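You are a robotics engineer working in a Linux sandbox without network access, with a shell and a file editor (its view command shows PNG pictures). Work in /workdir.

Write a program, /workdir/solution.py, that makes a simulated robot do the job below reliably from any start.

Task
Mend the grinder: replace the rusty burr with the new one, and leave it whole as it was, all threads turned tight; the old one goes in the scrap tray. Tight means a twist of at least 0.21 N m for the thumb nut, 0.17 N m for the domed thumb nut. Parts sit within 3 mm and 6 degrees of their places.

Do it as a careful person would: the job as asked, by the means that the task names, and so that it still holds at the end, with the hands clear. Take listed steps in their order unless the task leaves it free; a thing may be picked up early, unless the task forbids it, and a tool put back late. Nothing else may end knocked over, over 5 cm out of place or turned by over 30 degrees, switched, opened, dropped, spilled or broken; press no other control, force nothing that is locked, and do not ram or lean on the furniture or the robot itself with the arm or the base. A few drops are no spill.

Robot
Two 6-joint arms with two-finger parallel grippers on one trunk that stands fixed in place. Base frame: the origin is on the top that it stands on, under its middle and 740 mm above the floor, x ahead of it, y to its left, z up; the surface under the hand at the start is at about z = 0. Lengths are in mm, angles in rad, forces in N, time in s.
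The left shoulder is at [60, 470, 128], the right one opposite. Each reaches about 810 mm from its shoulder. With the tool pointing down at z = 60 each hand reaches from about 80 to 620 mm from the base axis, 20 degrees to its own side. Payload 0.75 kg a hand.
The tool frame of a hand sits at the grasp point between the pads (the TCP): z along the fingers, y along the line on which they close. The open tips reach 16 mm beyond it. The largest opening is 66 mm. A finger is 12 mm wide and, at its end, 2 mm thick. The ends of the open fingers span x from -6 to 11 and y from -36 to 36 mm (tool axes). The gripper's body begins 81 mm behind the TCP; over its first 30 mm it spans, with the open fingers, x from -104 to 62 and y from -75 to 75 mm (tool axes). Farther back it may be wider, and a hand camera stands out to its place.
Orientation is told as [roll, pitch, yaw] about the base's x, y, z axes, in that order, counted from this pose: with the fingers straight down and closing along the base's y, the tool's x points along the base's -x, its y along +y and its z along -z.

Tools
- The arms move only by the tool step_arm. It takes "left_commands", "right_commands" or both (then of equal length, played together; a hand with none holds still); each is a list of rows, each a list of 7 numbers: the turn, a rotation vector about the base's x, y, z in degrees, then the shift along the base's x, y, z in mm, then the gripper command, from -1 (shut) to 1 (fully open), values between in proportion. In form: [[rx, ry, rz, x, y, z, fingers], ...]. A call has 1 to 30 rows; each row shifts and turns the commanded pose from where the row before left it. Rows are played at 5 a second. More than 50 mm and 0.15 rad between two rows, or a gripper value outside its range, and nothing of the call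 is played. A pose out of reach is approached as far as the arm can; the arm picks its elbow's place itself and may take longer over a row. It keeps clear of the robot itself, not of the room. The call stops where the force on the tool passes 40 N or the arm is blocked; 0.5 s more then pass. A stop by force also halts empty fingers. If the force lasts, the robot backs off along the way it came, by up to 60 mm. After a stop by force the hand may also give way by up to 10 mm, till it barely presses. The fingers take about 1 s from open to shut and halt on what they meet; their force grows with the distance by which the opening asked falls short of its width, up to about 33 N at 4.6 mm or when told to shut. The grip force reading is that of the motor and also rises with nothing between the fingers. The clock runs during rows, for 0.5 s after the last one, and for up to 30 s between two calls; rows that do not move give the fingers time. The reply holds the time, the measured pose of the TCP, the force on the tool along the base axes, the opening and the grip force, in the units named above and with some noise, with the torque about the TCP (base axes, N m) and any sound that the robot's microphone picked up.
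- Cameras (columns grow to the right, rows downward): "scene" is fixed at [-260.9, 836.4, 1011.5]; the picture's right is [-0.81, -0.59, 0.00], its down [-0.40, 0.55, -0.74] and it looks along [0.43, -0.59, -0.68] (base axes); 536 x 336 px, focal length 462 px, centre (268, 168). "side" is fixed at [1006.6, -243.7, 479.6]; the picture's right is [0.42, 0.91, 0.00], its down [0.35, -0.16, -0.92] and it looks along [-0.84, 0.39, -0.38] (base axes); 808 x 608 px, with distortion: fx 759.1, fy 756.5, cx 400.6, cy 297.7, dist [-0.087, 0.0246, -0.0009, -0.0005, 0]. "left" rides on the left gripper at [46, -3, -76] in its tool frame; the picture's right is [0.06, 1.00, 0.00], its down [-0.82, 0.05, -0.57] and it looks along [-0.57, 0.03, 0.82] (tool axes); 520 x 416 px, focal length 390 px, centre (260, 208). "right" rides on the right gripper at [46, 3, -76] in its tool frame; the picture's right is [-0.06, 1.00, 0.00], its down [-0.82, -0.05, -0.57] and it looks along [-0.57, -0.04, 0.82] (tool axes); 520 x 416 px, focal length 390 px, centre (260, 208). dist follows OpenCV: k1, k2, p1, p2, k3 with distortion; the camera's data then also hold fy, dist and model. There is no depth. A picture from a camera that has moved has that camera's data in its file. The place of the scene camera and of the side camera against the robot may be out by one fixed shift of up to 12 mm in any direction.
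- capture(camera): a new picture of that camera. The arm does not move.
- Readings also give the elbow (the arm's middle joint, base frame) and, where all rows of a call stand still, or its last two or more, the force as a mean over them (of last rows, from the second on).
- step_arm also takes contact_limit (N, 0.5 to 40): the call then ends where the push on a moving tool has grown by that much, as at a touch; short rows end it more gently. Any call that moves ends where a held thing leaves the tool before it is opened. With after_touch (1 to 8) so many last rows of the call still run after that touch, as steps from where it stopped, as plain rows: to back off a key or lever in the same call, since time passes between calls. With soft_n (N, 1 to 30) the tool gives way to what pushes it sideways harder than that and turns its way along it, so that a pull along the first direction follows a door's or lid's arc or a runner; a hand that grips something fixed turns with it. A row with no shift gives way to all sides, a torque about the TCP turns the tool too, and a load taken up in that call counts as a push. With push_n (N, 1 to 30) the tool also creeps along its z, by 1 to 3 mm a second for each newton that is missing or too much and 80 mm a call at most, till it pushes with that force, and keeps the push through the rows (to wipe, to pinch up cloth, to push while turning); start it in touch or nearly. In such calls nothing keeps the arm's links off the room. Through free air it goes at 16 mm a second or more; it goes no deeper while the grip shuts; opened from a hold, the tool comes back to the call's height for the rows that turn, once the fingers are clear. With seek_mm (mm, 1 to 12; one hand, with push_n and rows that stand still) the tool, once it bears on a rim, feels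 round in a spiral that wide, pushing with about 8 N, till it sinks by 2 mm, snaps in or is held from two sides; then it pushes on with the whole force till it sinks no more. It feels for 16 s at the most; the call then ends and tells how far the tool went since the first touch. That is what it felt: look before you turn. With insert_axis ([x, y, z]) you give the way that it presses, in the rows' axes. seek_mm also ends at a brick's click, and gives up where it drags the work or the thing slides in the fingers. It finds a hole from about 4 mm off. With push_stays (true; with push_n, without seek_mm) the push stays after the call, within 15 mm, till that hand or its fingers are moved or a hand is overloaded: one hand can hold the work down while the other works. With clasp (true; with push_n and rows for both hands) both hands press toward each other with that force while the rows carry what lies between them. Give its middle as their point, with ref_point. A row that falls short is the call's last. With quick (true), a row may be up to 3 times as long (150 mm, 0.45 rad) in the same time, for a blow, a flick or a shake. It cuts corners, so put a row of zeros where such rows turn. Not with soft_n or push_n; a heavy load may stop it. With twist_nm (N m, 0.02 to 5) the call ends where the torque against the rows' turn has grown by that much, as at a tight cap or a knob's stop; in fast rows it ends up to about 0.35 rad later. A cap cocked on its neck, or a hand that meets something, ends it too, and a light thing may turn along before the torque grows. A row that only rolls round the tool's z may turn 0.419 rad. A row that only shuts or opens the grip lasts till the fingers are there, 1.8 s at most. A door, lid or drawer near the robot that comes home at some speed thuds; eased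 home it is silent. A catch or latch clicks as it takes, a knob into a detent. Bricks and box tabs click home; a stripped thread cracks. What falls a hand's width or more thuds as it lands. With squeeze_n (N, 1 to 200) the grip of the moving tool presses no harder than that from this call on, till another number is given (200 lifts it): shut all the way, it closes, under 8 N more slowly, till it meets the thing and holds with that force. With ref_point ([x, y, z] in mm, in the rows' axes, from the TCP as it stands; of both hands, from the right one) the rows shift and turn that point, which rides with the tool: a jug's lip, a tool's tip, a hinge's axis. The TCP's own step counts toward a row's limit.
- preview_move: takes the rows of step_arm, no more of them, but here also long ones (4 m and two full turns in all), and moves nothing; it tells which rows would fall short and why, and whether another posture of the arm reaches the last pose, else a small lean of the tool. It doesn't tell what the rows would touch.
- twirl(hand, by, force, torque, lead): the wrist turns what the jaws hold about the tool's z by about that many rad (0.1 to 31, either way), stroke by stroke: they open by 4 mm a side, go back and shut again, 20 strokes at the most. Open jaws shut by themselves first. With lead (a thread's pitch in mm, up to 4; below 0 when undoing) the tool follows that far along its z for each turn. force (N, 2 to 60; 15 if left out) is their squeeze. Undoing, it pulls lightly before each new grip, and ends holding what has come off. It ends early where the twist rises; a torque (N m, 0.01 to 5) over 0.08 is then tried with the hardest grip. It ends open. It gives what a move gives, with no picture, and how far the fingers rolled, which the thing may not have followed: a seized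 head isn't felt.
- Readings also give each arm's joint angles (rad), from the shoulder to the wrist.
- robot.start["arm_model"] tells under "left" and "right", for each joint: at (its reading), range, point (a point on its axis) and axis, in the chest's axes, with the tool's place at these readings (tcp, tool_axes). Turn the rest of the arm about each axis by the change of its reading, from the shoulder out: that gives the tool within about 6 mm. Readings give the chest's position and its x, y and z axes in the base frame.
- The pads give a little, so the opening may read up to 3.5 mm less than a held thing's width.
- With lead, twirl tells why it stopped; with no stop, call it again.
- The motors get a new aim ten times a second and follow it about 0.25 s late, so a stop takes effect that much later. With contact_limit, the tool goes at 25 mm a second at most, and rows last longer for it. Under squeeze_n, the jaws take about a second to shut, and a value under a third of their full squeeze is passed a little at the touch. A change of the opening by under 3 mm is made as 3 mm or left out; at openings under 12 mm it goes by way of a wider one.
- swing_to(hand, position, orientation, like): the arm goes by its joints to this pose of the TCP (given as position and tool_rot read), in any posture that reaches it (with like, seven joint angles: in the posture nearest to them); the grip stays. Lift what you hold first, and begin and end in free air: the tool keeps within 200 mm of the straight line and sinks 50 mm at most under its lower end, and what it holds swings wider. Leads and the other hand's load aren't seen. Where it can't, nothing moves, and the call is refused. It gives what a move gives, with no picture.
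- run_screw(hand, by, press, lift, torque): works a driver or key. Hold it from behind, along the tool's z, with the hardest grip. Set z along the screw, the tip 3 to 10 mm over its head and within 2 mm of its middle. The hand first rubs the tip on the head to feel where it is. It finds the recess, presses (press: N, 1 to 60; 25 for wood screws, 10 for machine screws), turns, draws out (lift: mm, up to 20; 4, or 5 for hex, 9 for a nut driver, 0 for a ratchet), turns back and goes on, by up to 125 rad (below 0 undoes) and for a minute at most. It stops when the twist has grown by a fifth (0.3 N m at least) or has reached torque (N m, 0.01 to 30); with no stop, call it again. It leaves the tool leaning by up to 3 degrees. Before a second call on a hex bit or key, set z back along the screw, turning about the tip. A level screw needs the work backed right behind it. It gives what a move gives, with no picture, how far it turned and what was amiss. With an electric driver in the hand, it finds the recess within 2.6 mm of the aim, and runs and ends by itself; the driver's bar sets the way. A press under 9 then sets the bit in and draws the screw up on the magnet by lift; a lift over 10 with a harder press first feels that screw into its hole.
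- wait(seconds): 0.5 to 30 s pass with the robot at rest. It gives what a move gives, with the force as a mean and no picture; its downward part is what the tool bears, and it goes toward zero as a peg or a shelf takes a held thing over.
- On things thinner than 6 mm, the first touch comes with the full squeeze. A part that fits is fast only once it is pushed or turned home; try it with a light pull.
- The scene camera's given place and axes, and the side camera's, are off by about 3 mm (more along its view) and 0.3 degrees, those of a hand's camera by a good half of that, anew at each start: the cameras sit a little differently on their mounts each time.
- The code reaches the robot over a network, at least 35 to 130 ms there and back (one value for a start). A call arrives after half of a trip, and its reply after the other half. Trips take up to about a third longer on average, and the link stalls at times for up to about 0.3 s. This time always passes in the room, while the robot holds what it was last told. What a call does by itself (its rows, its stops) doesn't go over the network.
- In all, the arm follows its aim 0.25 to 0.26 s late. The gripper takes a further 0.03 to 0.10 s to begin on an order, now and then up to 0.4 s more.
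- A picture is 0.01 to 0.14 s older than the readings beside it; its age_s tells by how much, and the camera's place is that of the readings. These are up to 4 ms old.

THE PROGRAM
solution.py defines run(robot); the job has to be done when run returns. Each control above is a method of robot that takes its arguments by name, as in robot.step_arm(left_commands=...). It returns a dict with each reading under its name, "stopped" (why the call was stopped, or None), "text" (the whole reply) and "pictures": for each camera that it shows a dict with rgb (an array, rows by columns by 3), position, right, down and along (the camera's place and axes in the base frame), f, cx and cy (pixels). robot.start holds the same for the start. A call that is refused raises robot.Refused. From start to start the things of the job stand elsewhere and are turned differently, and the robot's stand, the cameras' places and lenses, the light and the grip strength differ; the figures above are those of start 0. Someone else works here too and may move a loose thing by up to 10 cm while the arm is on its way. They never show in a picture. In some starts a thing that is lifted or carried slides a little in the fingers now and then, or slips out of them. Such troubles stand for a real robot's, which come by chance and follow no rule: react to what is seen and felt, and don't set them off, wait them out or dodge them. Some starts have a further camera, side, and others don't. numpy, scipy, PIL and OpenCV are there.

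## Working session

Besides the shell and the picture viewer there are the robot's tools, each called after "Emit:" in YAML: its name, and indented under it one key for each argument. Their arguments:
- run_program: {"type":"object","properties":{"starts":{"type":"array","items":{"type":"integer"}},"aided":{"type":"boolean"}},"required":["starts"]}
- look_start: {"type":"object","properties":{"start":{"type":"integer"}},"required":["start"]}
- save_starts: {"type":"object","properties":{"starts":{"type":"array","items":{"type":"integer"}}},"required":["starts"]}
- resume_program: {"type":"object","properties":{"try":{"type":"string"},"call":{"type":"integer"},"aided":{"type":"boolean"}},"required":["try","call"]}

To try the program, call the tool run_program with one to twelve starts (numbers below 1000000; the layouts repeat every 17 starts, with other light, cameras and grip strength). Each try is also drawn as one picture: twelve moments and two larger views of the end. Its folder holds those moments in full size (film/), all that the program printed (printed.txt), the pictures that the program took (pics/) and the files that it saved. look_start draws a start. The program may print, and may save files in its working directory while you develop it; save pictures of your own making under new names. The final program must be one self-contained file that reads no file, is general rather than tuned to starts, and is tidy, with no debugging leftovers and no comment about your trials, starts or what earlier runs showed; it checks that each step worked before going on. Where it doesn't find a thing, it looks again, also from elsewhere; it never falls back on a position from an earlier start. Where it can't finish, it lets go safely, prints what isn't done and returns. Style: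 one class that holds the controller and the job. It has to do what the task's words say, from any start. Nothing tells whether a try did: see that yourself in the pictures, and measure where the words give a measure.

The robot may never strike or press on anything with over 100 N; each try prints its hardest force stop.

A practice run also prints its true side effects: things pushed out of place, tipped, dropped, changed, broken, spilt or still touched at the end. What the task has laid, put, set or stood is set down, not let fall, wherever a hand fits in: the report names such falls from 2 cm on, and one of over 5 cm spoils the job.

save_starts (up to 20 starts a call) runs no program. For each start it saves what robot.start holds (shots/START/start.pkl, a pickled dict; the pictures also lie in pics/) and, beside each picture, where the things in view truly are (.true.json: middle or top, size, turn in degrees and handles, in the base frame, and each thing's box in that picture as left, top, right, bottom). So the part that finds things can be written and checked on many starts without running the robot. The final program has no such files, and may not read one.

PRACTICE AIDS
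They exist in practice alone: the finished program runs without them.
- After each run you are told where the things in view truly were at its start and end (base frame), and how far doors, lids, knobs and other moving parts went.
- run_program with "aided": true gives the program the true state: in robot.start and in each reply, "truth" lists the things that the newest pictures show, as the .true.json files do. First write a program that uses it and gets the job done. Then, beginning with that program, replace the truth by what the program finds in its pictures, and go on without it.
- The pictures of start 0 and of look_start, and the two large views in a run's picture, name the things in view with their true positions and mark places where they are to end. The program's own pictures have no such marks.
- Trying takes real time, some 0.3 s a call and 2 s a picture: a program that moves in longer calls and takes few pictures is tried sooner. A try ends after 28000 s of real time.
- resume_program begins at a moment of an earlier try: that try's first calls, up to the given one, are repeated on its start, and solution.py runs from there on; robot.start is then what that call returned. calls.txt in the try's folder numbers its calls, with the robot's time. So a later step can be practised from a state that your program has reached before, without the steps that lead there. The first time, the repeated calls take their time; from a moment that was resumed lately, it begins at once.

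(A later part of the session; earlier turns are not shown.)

```bash
cd /workdir && cat /tmp/calib.out | tail -30; ls -la /tmp/calib.pkl; ps aux | grep calib | head; cat dev/calib.py
```

```text
243
228
-rw-r--r-- 1 agent agent 422455 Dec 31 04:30 /tmp/calib.pkl
agent    11819  0.0  0.0   4320  2672 ?        S    07:00   0:00 grep calib
import sys,re; sys.path.insert(0,'/workdir/dev')
from off import *
from multiprocessing import Pool
P0=dict(lx=83.6,ly=55.6,lz=-1,bx=78,by=50,bz=-75,sq=3.9,sr=32,sh=3,si=28,shaft=6,pr=7.8,ph=20,
        b1=16.9,b2=10.45,b3=6.6,r1=26.8,r2=13.5,rh=19.4,h1=29.05,h2=26.7,h3=10.6,h4=6.6,hx=76.7,hy=13.2,n1=13.8,c1=1.0)
def model(p):
    p=Record(**p)
    SHAPES['body'].edges=(skylines(rectangle(p.lx,p.ly,p.lz)) + rectangle(p.bx,p.by,p.bz, WARM) + rectangle(p.sq,p.sq, 75)
        + [outline([(0, 0), (p.sr, 0), (p.sr, p.sh), (p.si, p.sh)], COLD), outline([(p.shaft, 0), (p.shaft, 62)]),
           outline([(3, 76), (3, 82), (1.9, 83.2), (0, 83.2)])]
        + [outline([(0, 0), (p.pr, 0), (p.pr, p.ph), (3, p.ph)], DARK, x) for x in STUDS]
        + [outline([(3, 20), (3, 30), (2, 31), (0, 31)], LIGHT, x) for x in STUDS])
    SHAPES['burr'].edges=[outline([(0, 0), (p.b1, 0), (p.b1, 8), (p.b2, 26), (0, 26)]), circle(-p.b3, 26, LIGHT), circle(-p.b3, 0, LIGHT)]
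    SHAPES['ring'].edges=[outline([(0, 0), (p.r1, 0), (p.r1, p.rh), (0, p.rh)]), circle(-p.r2, 20), circle(-20, 0)]
    SHAPES['hopper'].edges=([circle(p.h1, 40), circle(-p.h2, 40, LIGHT), circle(p.h3, 40, LIGHT), circle(-p.h4, 40, LIGHT), circle(-18, 0)]
        + [line((11.5 * end, y, 38.8), (25.5 * end, y, 38.8), (0, y / 2, 0), LIGHT) for end, y in product((-1, 1), (-2, 2))]
        + rectangle(p.hx,p.hy, 4, WARM) + rectangle(p.hx,p.hy, 0, WARM)[::2] + [circle(-3.6, 4, ANY, x) for x in STUDS])
    SHAPES['nut'].edges=[outline([(0, 0), (7.9, 0), (7.9, 4.8), (p.n1, 4.8), (p.n1, 17), (0, 17)]), circle(-3.2, 17, LIGHT), circle(-3.2, 0, LIGHT)]
    SHAPES['cap'].edges=[outline(np.array([(0, 0), (12.5, 0), (12.5, 13.8), (9.3, 18.3), (4, 20.6), (0, 21.1)])+np.outer([0,1,1,.75,.3,0],[p.c1-1,0])), circle(-3.2, 0, LIGHT)]
HALF={'new burr':13,'ring':10,'hopper':20,'first nut':8.5,'second nut':8.5,'domed nut':10.55}
def dataset(runs):
    out=[]
    for d in runs:
        L=open(d+'/log.txt').read(); seen={}
        for seg in L.split('> line_up(')[1:]:
            name=seg.split(',')[1].strip()
            if name in HALF and seen.setdefault(name,0)<1:
                seen[name]+=1; ns=[int(a) for a in re.findall(r'#(\d+) ',seg.split('====')[0].split('> let_go')[0])[1:4]]; out+=[(d.split('/')[-1],n,name) for n in ns]
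    return out
def work(item,Ps):
    run,n,name=item
    try: j,v=restore(run,n,'before')
    except Exception as e: return None
    if j.things[name].on!=v.hand or not v.truth: return None
    T=[t for t in v.truth if t['name']==TRUE[name]]; B=[t for t in v.truth if 'body' in t['name']]
    if not T or not B: return None
    t=min(T,key=lambda t:np.linalg.norm(t['centre']-j.middle(name)))
    if t.get('tilt',0)>10 or apart(j.middle(name),j.seat(name)[:3,3])>20: return None
    j.doubt(v.hand,spread(2,2,.7,.7)); j.doubt(name,slip(j.things[name].pose,1.5)+spread(.7,.7)); cov,before=j.covariance,j.poses(); out=[]
    for p in Ps:
        model(p); j.correct(before,np.zeros(len(cov))); j.covariance=cov
        j.fit(v,j.known()); e=carry(j.where(name),(0,0,HALF[name]))-t['centre']-(j.where('body')[:3,3]-np.r_[B[0]['centre'][:2],90])
        out.append(np.r_[turn(-yaw_of(j.where(v.hand))*UP)@e,support([v],['body',name])[0]])
    return item,180-np.degrees(tilt_of(j.where(v.hand))),np.array(out)
def run_all(Ps,runs):
    with Pool(2) as pool: return [r for r in pool.map(partial(work,Ps=Ps),dataset(runs),4) if r]
RUNS=[d[:-8] for d in sorted(glob.glob('/workdir/runs/01[5-9]_start*/log.txt'))]
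if __name__=='__main__':
    print(len(dataset(RUNS)))
    Ps=[P0]+[{**P0,k:P0[k]+d} for k in P0 for d in (.2,-.2)]
    R=run_all(Ps,RUNS); pickle.dump(R,open('/tmp/calib.pkl','wb')); print(len(R))
```

```bash
cd /workdir && cat p1_geom.py p2_shapes.py p3_models.py p4_pics.py
```

```text
"""Mend the grinder: take it apart, swap the rusty burr for the new one, and put it together.

The arms' readings are only roughly true, so the hand cameras do the measuring: the edges of a
3-D model of every thing are fitted to each picture, and one Kalman filter keeps the poses of
the things, the error of each arm and the mount of each camera. Lengths are in mm, angles in rad.
"""
from functools import partial
from itertools import product
from types import SimpleNamespace as Record

import cv2
import numpy as np
from scipy.spatial import cKDTree
from scipy.spatial.transform import Rotation

# ---------------------------------------------------------------------------- poses

UP = np.array([0.0, 0.0, 1.0])
TOOL_DOWN = np.diag([-1.0, 1.0, -1.0])


def turn(vector):
    return Rotation.from_rotvec(vector).as_matrix()


def turn_of(matrix):
    return Rotation.from_matrix(matrix).as_rotvec()


def frame(axes=np.eye(3), place=(0, 0, 0)):
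    pose = np.eye(4)
    pose[:3, :3], pose[:3, 3] = axes, place
    return pose


def upright(x, y, z, yaw=0.0):
    return frame(turn(yaw * UP), (x, y, z))


def inverse(pose):
    return frame(pose[:3, :3].T, -pose[:3, :3].T @ pose[:3, 3])


def carry(pose, points):
    return np.asarray(points, float) @ pose[:3, :3].T + pose[:3, 3]


def raised(poses, by):
    poses = np.array(poses)
    poses[..., 2, 3] += by
    return poses


def pitched(angle):
    return frame(turn((0, angle, 0)))


def swung(pose, vector, about):
    """The pose turned by a rotation vector about a point."""
    return frame(turn(vector), about - turn(vector) @ about) @ pose


def nudged(pose, step):
    """The pose moved by a six-vector: a shift, and a turn about its own origin."""
    return frame(turn(step[3:]) @ pose[:3, :3], pose[:3, 3] + step[:3])


def gap(pose, goal):
    """The six-vector that nudges a pose into the goal."""
    return np.r_[goal[:3, 3] - pose[:3, 3], turn_of(goal[:3, :3] @ pose[:3, :3].T)]


def unit(vectors):
    vectors = np.asarray(vectors, float)
    return vectors / np.maximum(np.linalg.norm(vectors, axis=-1, keepdims=True), 1e-9)


def wrap(angle, period=2 * np.pi):
    return (angle + period / 2) % period - period / 2


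def bearing(vector):
    return np.arctan2(vector[1], vector[0])


def heading(angle):
    return np.array([np.cos(angle), np.sin(angle), 0.0])


def yaw_of(pose):
    return np.arctan2(-pose[..., 0, 1], pose[..., 1, 1])


def tilt_of(pose):
    return np.arccos(np.clip(pose[2, 2], -1, 1))


def apart(a, b):
    """Level distance between places."""
    return np.linalg.norm(np.asarray(a)[..., :2] - np.asarray(b)[..., :2], axis=-1)


def spread(xy=0.0, z=0.0, tilt=0.0, yaw=0.0):
    """Covariance of a pose from its standard deviations in mm and degrees."""
    return np.diag(np.r_[xy, xy, z, np.radians([tilt, tilt, yaw])] ** 2)


# ---------------------------------------------------------------------------- shapes

# How the inner side of an edge differs from its outer side, as (lightness, warmth of colour).
ANY, LIGHT, DARK, WARM, COLD = range(5)
CONTRAST = np.array([(0, 0), (1, 0), (-1, 0), (0, 1), (0, -1)], float)


def line(start, end, outward, contrast=ANY):
    return "line", contrast, np.array(start, float), np.array(end, float), np.array(outward, float)


def skylines(lines):
    """Level lines that show only where the face below them is turned away."""
    return [("skyline", *edge[1:]) for edge in lines]


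def circle(radius, z, contrast=ANY, x=0, y=0):
    """A level circle; a negative radius is the rim of a hole."""
    return "circle", contrast, np.array([x, y, z], float), radius


def outline(profile, contrast=ANY, x=0, y=0):
    """The outline and sharp rims of a round body, from its (radius, z) profile, bottom first."""
    return "outline", contrast, np.array([x, y, 0.0]), np.array(profile, float)


def rectangle(half_x, half_y, z, contrast=ANY, side=1):
    corners = [(-half_x, -half_y, z), (half_x, -half_y, z), (half_x, half_y, z), (-half_x, half_y, z)]
    return [line(corners[i], corners[(i + 1) % 4], side * heading((i - 1) * np.pi / 2), contrast) for i in range(4)]


def block(half_x, half_y, low, high, x=0, y=0):
    return "block", np.array([x, y, (low + high) / 2]), np.array([half_x, half_y, (high - low) / 2])


def drum(radius, low, high, x=0, y=0):
    return "drum", np.array([x, y, (low + high) / 2]), np.array([radius, radius, (high - low) / 2])


def trace(edge, eye, step):
    """Points along an edge as seen from the eye, with its direction and outward side at each."""
    kind, _, at, *rest = edge
    if kind == "skyline" and (eye - at) @ rest[1] > 0.05 * eye[2]:
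        return np.zeros((3, 0, 3))
    if kind in ("line", "skyline"):
        count = int(np.linalg.norm(rest[0] - at) / step) + 1
        points = at + np.outer((np.arange(count) + 0.5) / count, rest[0] - at)
        return points, np.tile(unit(rest[0] - at), (count, 1)), np.tile(rest[1], (count, 1))
    if kind == "circle":
        angles = np.linspace(0, 2 * np.pi, max(10, int(2 * np.pi * abs(rest[0]) / step)), endpoint=False)
        radial = np.stack([np.cos(angles), np.sin(angles), 0 * angles], 1)
        return at + abs(rest[0]) * radial, radial[:, [1, 0, 2]] * (-1, 1, 0), np.sign(rest[0]) * radial
    profile, eye, pieces = rest[0], eye - at, []
    normals = unit(np.diff(profile, axis=0)[:, ::-1] * (1, -1))
    facing = (normals * ((0, eye[2]) - profile[:-1])).sum(1)
    for i, (out, up) in enumerate(normals):
        if abs(facing[i]) < abs(out) * np.hypot(*eye[:2]):
            for angle in bearing(eye) + np.arccos(-facing[i] / out / np.hypot(*eye[:2])) * np.array([-1, 1]):
                axes = np.array([heading(angle), UP])
                pieces.append(trace(line(*(at + profile[i:i + 2] @ axes), (out, up) @ axes), eye, step))
        if i:
            points, along, radial = trace(circle(*profile[i], ANY, *at[:2]), eye, step)
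            below, above = (normals[k, 0] * (radial @ eye) + facing[k] > 0 for k in (i - 1, i))
            keep = (below ^ above) | (below & (normals[i - 1] @ normals[i] < 0.5))
            middle = normals[i - 1] + normals[i]
            pieces.append((points[keep], along[keep], middle[0] * radial[keep] + middle[1] * UP))
    return [np.concatenate(column) for column in zip(np.zeros((3, 0, 3)), *pieces)]


def hidden(solids, points, eye):
    """Which points have one of the solids between them and the eye."""
    reach = np.linalg.norm(eye - points, axis=1)
    rays = unit(eye - points)
    rays[np.abs(rays) < 1e-9] = 1e-9
    blocked = np.zeros(len(points), bool)
    for kind, centre, half in solids:
        off = points - centre
        a, b = (-half - off) / rays, (half - off) / rays
        enter, leave = np.minimum(a, b).max(1), np.maximum(a, b).min(1)
        if kind == "drum":
            level, middle = (rays[:, :2] ** 2).sum(1), -(off * rays)[:, :2].sum(1)
            chord = np.sqrt(np.maximum(middle ** 2 - level * ((off[:, :2] ** 2).sum(1) - half[0] ** 2), 0))
            enter, leave = np.maximum((middle - chord) / level, enter), np.minimum((middle + chord) / level, leave)
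        blocked |= np.minimum(leave, reach) > np.maximum(enter, 0) + 0.3
    return blocked


def distance_to(solids, points):
    """Roughly how far each point lies outside the solids; below zero it is inside."""
    distance = np.full(len(points), np.inf)
    for kind, centre, half in solids:
        off = np.abs(points - centre)
        if kind == "drum":
            off[:, :2] = np.hypot(off[:, :1], off[:, 1:2])
        distance = np.minimum(distance, (off - half).max(1))
    return distance


def surface(solids, step=6.0):
    """Points spread over the solids' surfaces."""
    clouds = [np.zeros((0, 3))]
    for kind, centre, half in solids:
        grid = np.stack(np.meshgrid(*[np.linspace(-1, 1, int(2 * h / step) + 2) for h in half]), -1).reshape(-1, 3)
        grid = grid[np.abs(grid).max(1) > 0.999]
        if kind == "drum":
            grid[:, :2] = unit(grid[:, :2]) * np.abs(grid[:, :2]).max(1, keepdims=True)
        clouds.append(centre + grid * half)
    return np.concatenate(clouds)


def make_shape(edges=(), solids=(), period=0.0, rests=(frame(),), proof=0.55, **grip):
    """Edges to see a thing by, solids that it fills, the turn that leaves it the same, how it can lie,
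    and the share of its edges that has to show before it counts as found."""
    cloud = surface(solids)
    middle = (cloud.min(0) + cloud.max(0)) / 2 if solids else np.zeros(3)
    return Record(edges=edges, solids=solids, cloud=cloud, middle=middle, period=period, rests=rests, proof=proof,
                  size=np.linalg.norm(cloud - middle, axis=1).max(initial=0), **grip)


def finger_edges(opening):
    """The straight outlines of both fingers, in the tool's frame."""
    edges = []
    for side in (-1, 1):
        def spot(x, out, z):
            return x, side * (opening / 2 + out), z
        edges += [line(spot(-1.9, 0.2, 17.1), spot(-17.1, 4.45, -25), (-1, 0, 0)),
                  line(spot(7.0, 0.2, 17.1), spot(-1.9, 0.2, 17.1), (0, -side, 0)),
                  line(spot(8.2, 1.6, 17.1), spot(13.5, 13.9, -10), (1, 0, 0))]
    return edges


def distance_to_hand(points, least, most):
    """How far points, in the tool's frame, lie outside the hand at openings from least to most.

    The fingers are taken as stouter than they are, the more so the farther from their tips.
    """
    x, y, up = points[:, 0], np.abs(points[:, 1]), FINGER_TIP - points[:, 2]
    fingers = np.max([y - most / 2 - 2 - 0.46 * up, least / 2 - y, x - 8.2 - 0.25 * up, -1.9 - 0.4 * up - x, -up, up - 100], 0)
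    return np.minimum(fingers, distance_to(PALM, points))


FINGER_TIP = 17.0
PAD = 12.5
PALM = [block(88, 92, -200, -76, x=-21), block(24, 30, -110, -61, x=44)]
PALM_POINTS = surface(PALM, 60)

# ---------------------------------------------------------------------------- the things of the job

BOARD_TOP = 12.0
BOARD_HALF = np.array([400.0, 155.0])
TRAY_FLOOR = 4.0
LID_TOP = 90.0
FLANGE_TOP = 24.0
HOPPER_TOP = 58.0
STUDS = (-64.0, 64.0)
THREAD_PITCH = 1.0
THREAD_LENGTH = 6.0
MOST_TURNS = 12
MAST = surface([drum(50, 0, 70, x=60), drum(25, 70, 600, x=60)], 15)


def tipped(*degrees):
    return tuple(pitched(angle) for angle in np.radians(degrees))


# A part also has: its width between the pads, the opening to approach it with, and the height
# above its foot at which the pads take it.
SHAPES = {
    "board": make_shape(rectangle(390, 145.3, 0, WARM, side=-1), period=np.pi),
    "peg": make_shape([outline([(0, 0), (5.7, 0), (5.7, 7), (4.9, 8), (0, 8)], WARM)], [drum(5.2, 0, 7)], proof=0.35),
    "tray": make_shape(
        rectangle(55, 45, 20, WARM),
        [block(3, 44, 0, 18, x=x) for x in (-51, 51)] + [block(54, 3, 0, 18, y=y) for y in (-41, 41)], np.pi),
    "body": make_shape(
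        skylines(rectangle(83.6, 55.6, -1)) + rectangle(78, 50, -75, WARM) + rectangle(3.9, 3.9, 75)
        + [outline([(0, 0), (32, 0), (32, 3), (28, 3)], COLD), outline([(6, 0), (6, 62)]),
           outline([(3, 76), (3, 82), (1.9, 83.2), (0, 83.2)])]
        + [outline([(0, 0), (7.8, 0), (7.8, 20), (3, 20)], DARK, x) for x in STUDS]
        + [outline([(3, 20), (3, 30), (2, 31), (0, 31)], LIGHT, x) for x in STUDS],
        [block(82, 54, -8, -1.5), block(77, 49, -78, -1.5), block(89, 59, -78, -76),
         drum(5.8, 0, 63.5), block(3.5, 3.5, 63, 74.5), drum(2.7, 75, 82)]
        + [drum(radius, 0, top, x) for x in STUDS for radius, top in ((7.4, 19.5), (2.7, 29.7))], 2 * np.pi),
    "burr": make_shape(
        [outline([(0, 0), (16.9, 0), (16.9, 8), (10.45, 26), (0, 26)]), circle(-6.6, 26, LIGHT), circle(-6.6, 0, LIGHT)],
        [drum(16, 0.3, 8), drum(12.5, 8, 17), drum(9.7, 17, 25.6)], rests=tipped(0, 30, 110, 180),
        width=32.5, opening=42, pad=6.3),
    "ring": make_shape(
        [outline([(0, 0), (26.8, 0), (26.8, 19.4), (0, 19.4)]), circle(-13.5, 20), circle(-20, 0)],
        [drum(26.3, 0.3, 19)], rests=tipped(0, 90, 180), width=52.8, opening=66, pad=12),
    "hopper": make_shape(
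        [circle(29.05, 40), circle(-26.7, 40, LIGHT), circle(10.6, 40, LIGHT), circle(-6.6, 40, LIGHT), circle(-18, 0)]
        + [line((11.5 * end, y, 38.8), (25.5 * end, y, 38.8), (0, y / 2, 0), LIGHT) for end, y in product((-1, 1), (-2, 2))]
        + rectangle(76.7, 13.2, 4, WARM) + rectangle(76.7, 13.2, 0, WARM)[::2] + [circle(-3.6, 4, ANY, x) for x in STUDS],
        [drum(28, 0.3, 38.5), block(76, 12.7, 0.3, 3.6)], np.pi,
        rests=(frame(), frame(turn((np.pi / 2, 0, 0))), pitched(np.pi)), width=56.5, opening=66, pad=32),
    "nut": make_shape(
        [outline([(0, 0), (7.9, 0), (7.9, 4.8), (13.8, 4.8), (13.8, 17), (0, 17)]), circle(-3.2, 17, LIGHT), circle(-3.2, 0, LIGHT)],
        [drum(7.6, 0.3, 5.1), drum(13.5, 5.1, 16.6)], rests=tipped(0, 90, 180), width=26.3, opening=37, pad=11.5, grip_lever=0.0105),
    "crank": make_shape(
        [edge for z in (0, 12) for edge in rectangle(10.6, 10.6, z) + rectangle(4.6, 4.6, z, side=-1)]
        + [line((side * 6.4, -11, 5.8), (side * 6.4, -75, 5.8), (side, 0, 0)) for side in (-1, 1)]
        + [outline([(5, 14), (9.9, 17), (10.9, 24), (10.6, 31), (7.1, 35), (0, 36)], WARM, y=-70.2)],
        [block(10.3, 10.3, 0.3, 11.6), block(6, 33, 0.5, 5.3, y=-43), drum(9.5, 17, 32, y=-70), drum(5, 5, 35.5, y=-70)],
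        2 * np.pi, rests=(frame(), *tipped(90, -90), frame(turn((2.8, 0, 0)))), width=20.7, opening=36, pad=6.5),
    "cap": make_shape(
        [outline([(0, 0), (12.5, 0), (12.5, 13.8), (9.3, 18.3), (4, 20.6), (0, 21.1)]), circle(-3.2, 0, LIGHT)],
        [drum(12.1, 0.3, 13.5), drum(8.7, 13.5, 18), drum(3.4, 18, 20.4)], rests=tipped(0, 90, 125, 180),
        width=24, opening=34, pad=8, grip_lever=0.014),
}


def make_part(shape, seat, pin_top, ledges=(), tight=None, ahead=0.0):
    """A part of the grinder. Its seat and the top of the pin that it goes over are counted from the middle
    of the lid, the ledges on which it can catch from its seat. A nut is tight at the given twist, and
    a part that its nut will drag round is put on so many degrees ahead."""
    return Record(shape=SHAPES[shape], seat=frame(place=seat), pin_top=pin_top, ledges=ledges, tight=tight,
                  ahead=np.radians(ahead), seated=min([3.2, *(0.65 * ledge for ledge in ledges)]))


PARTS = {
    "rusty burr": make_part("burr", (0, 0, 0), 83),
    "new burr": make_part("burr", (0, 0, 0), 83, (75, 64)),
    "ring": make_part("ring", (0, 0, 0), 83, (3,)),
    "hopper": make_part("hopper", (0, 0, 20), 83, (23, 11)),
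    "first nut": make_part("nut", (STUDS[0], 0, FLANGE_TOP), 31, tight=0.21),
    "second nut": make_part("nut", (STUDS[1], 0, FLANGE_TOP), 31, tight=0.21),
    "crank": make_part("crank", (0, 0, 64), 83, (11,), ahead=2.5),
    "domed nut": make_part("cap", (0, 0, 76), 83, tight=0.17),
}
ABOVE_THE_BURR = ("ring", "hopper", "first nut", "second nut", "crank", "domed nut")


# ---------------------------------------------------------------------------- pictures

WIDEST_SLIDE = 64
LIKELY = 0.2


def develop(picture):
    """A picture as lightness and warmth of colour, whose steps a colour cast leaves alone."""
    rgb = picture["rgb"].astype(np.float32)
    layers = np.dstack([0.25 * np.sqrt(rgb.mean(2) + 4), np.log((rgb[..., 0] + 14) / (rgb[..., 2] + 14))])
    return Record(rgb=rgb, layers=cv2.GaussianBlur(layers, (0, 0), 0.8), f=picture["f"],
                  centre=np.array([picture["cx"], picture["cy"]]) - 0.5, size=np.array(rgb.shape[1::-1]),
                  maps={}, hits={}, masked=False, unexplained=np.ones(rgb.shape[:2], np.float32))


def project(view, camera, points):
    local = carry(inverse(camera), points)
    return view.f * local[..., :2] / np.maximum(local[..., 2:], 1e-3) + view.centre


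def sample(image, pixels):
    pixels = pixels.astype(np.float32)
    return cv2.remap(image, pixels[..., 0], pixels[..., 1], cv2.INTER_LINEAR, borderMode=cv2.BORDER_REPLICATE)


def step_strength(steps, contrast):
    """Size of steps in (lightness, warmth), and whether they have the expected sense."""
    size = np.hypot(steps[..., 0], steps[..., 1])
    return size, ((steps * contrast).sum(-1) >= 0.25 * size * np.abs(contrast).sum(-1))


def crossings(view, seen, reach):
    """Offset and strength of the picture's edges along the normal through each model point."""
    offsets = np.arange(-reach - 2, reach + 3)
    pixels = seen.pixels[:, None] + offsets[:, None] * seen.normals[:, None]
    sideways = 1.5 * seen.normals[:, None, ::-1] * (-1, 1)
    profile = sum(sample(view.layers, pixels + k * sideways) for k in (-1, 0, 1)) / 3
    size, right_sense = step_strength(profile[:, :-2] - profile[:, 2:], CONTRAST[seen.contrast][:, None])
    before, here, after = size[:, :-2], size[:, 1:-1], size[:, 2:]
    peak = (here >= before) & (here > after) & right_sense[:, 1:-1]
    fraction = np.clip(0.5 * (before - after) / np.minimum(before - 2 * here + after, -1e-6), -0.5, 0.5)
    return offsets[2:-2] + fraction, np.where(peak, np.clip((here - 0.03) / 0.15, 0, 1), 0)


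def edge_map(view, direction, contrast):
    """How well each pixel's surroundings show an edge facing one of 16 directions."""
    if (direction, contrast) not in view.maps:
        if "slopes" not in view.maps:
            view.maps["slopes"] = [cv2.Sobel(view.layers, cv2.CV_32F, *order) / 4 for order in ((1, 0), (0, 1))]
        across, down = view.maps["slopes"]
        c, s = heading(direction * np.pi / 8)[:2].astype(np.float32)
        size, right_sense = step_strength(-c * across - s * down, CONTRAST[contrast].astype(np.float32))
        purity = size ** 2 / ((across ** 2 + down ** 2).sum(2) + 1e-6)
        score = np.clip((size - 0.04) / 0.15, 0, 1) * purity ** 4 * right_sense * view.unexplained
        score = cv2.GaussianBlur(cv2.dilate(score, np.ones((3, 3), np.uint8)), (0, 0), 1.0)
        view.maps[direction, contrast] = np.pad(score - cv2.blur(score, (25, 25)) / 2, WIDEST_SLIDE)
    return view.maps[direction, contrast]


def slide(view, seen, reach):
    """The shift in pixels at which the model points lie best on edges, and their summed score."""
    total = np.zeros((reach + 1, reach + 1), np.float32)
    directions = np.round(bearing(seen.normals.T) * 8 / np.pi).astype(int) % 16
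    for (u, v), direction, contrast in zip(np.round(seen.pixels).astype(int) + WIDEST_SLIDE - reach, directions, seen.contrast):
        total += edge_map(view, direction, contrast)[v:v + 2 * reach + 1:2, u:u + 2 * reach + 1:2]
    row, column = np.unravel_index(total.argmax(), total.shape)
    return 2.0 * np.array([column, row]) - reach, total[row, column]


def score(guess):
    return guess.score


def support(views, names):
    """The share of these things' edges that the pictures bear out, and how many points that rests on."""
    hits = np.concatenate([view.hits.get(name, ()) for view, name in product(views, names)])
    return hits.sum() / (len(hits) + 4), len(hits)


def slip(pose, size):
    """Covariance of a held thing that may have slid along the fingers or swung about the pads, by about so much."""
    lever = np.eye(6)
    lever[:3, 3:] = np.cross(np.eye(3), pose[:3, 3] - PAD * UP).T
    return lever @ np.diag((size * np.r_[0.25, 0.1, 0.8, np.radians([0.3, 1.5, 0.9])]) ** 2) @ lever.T
```

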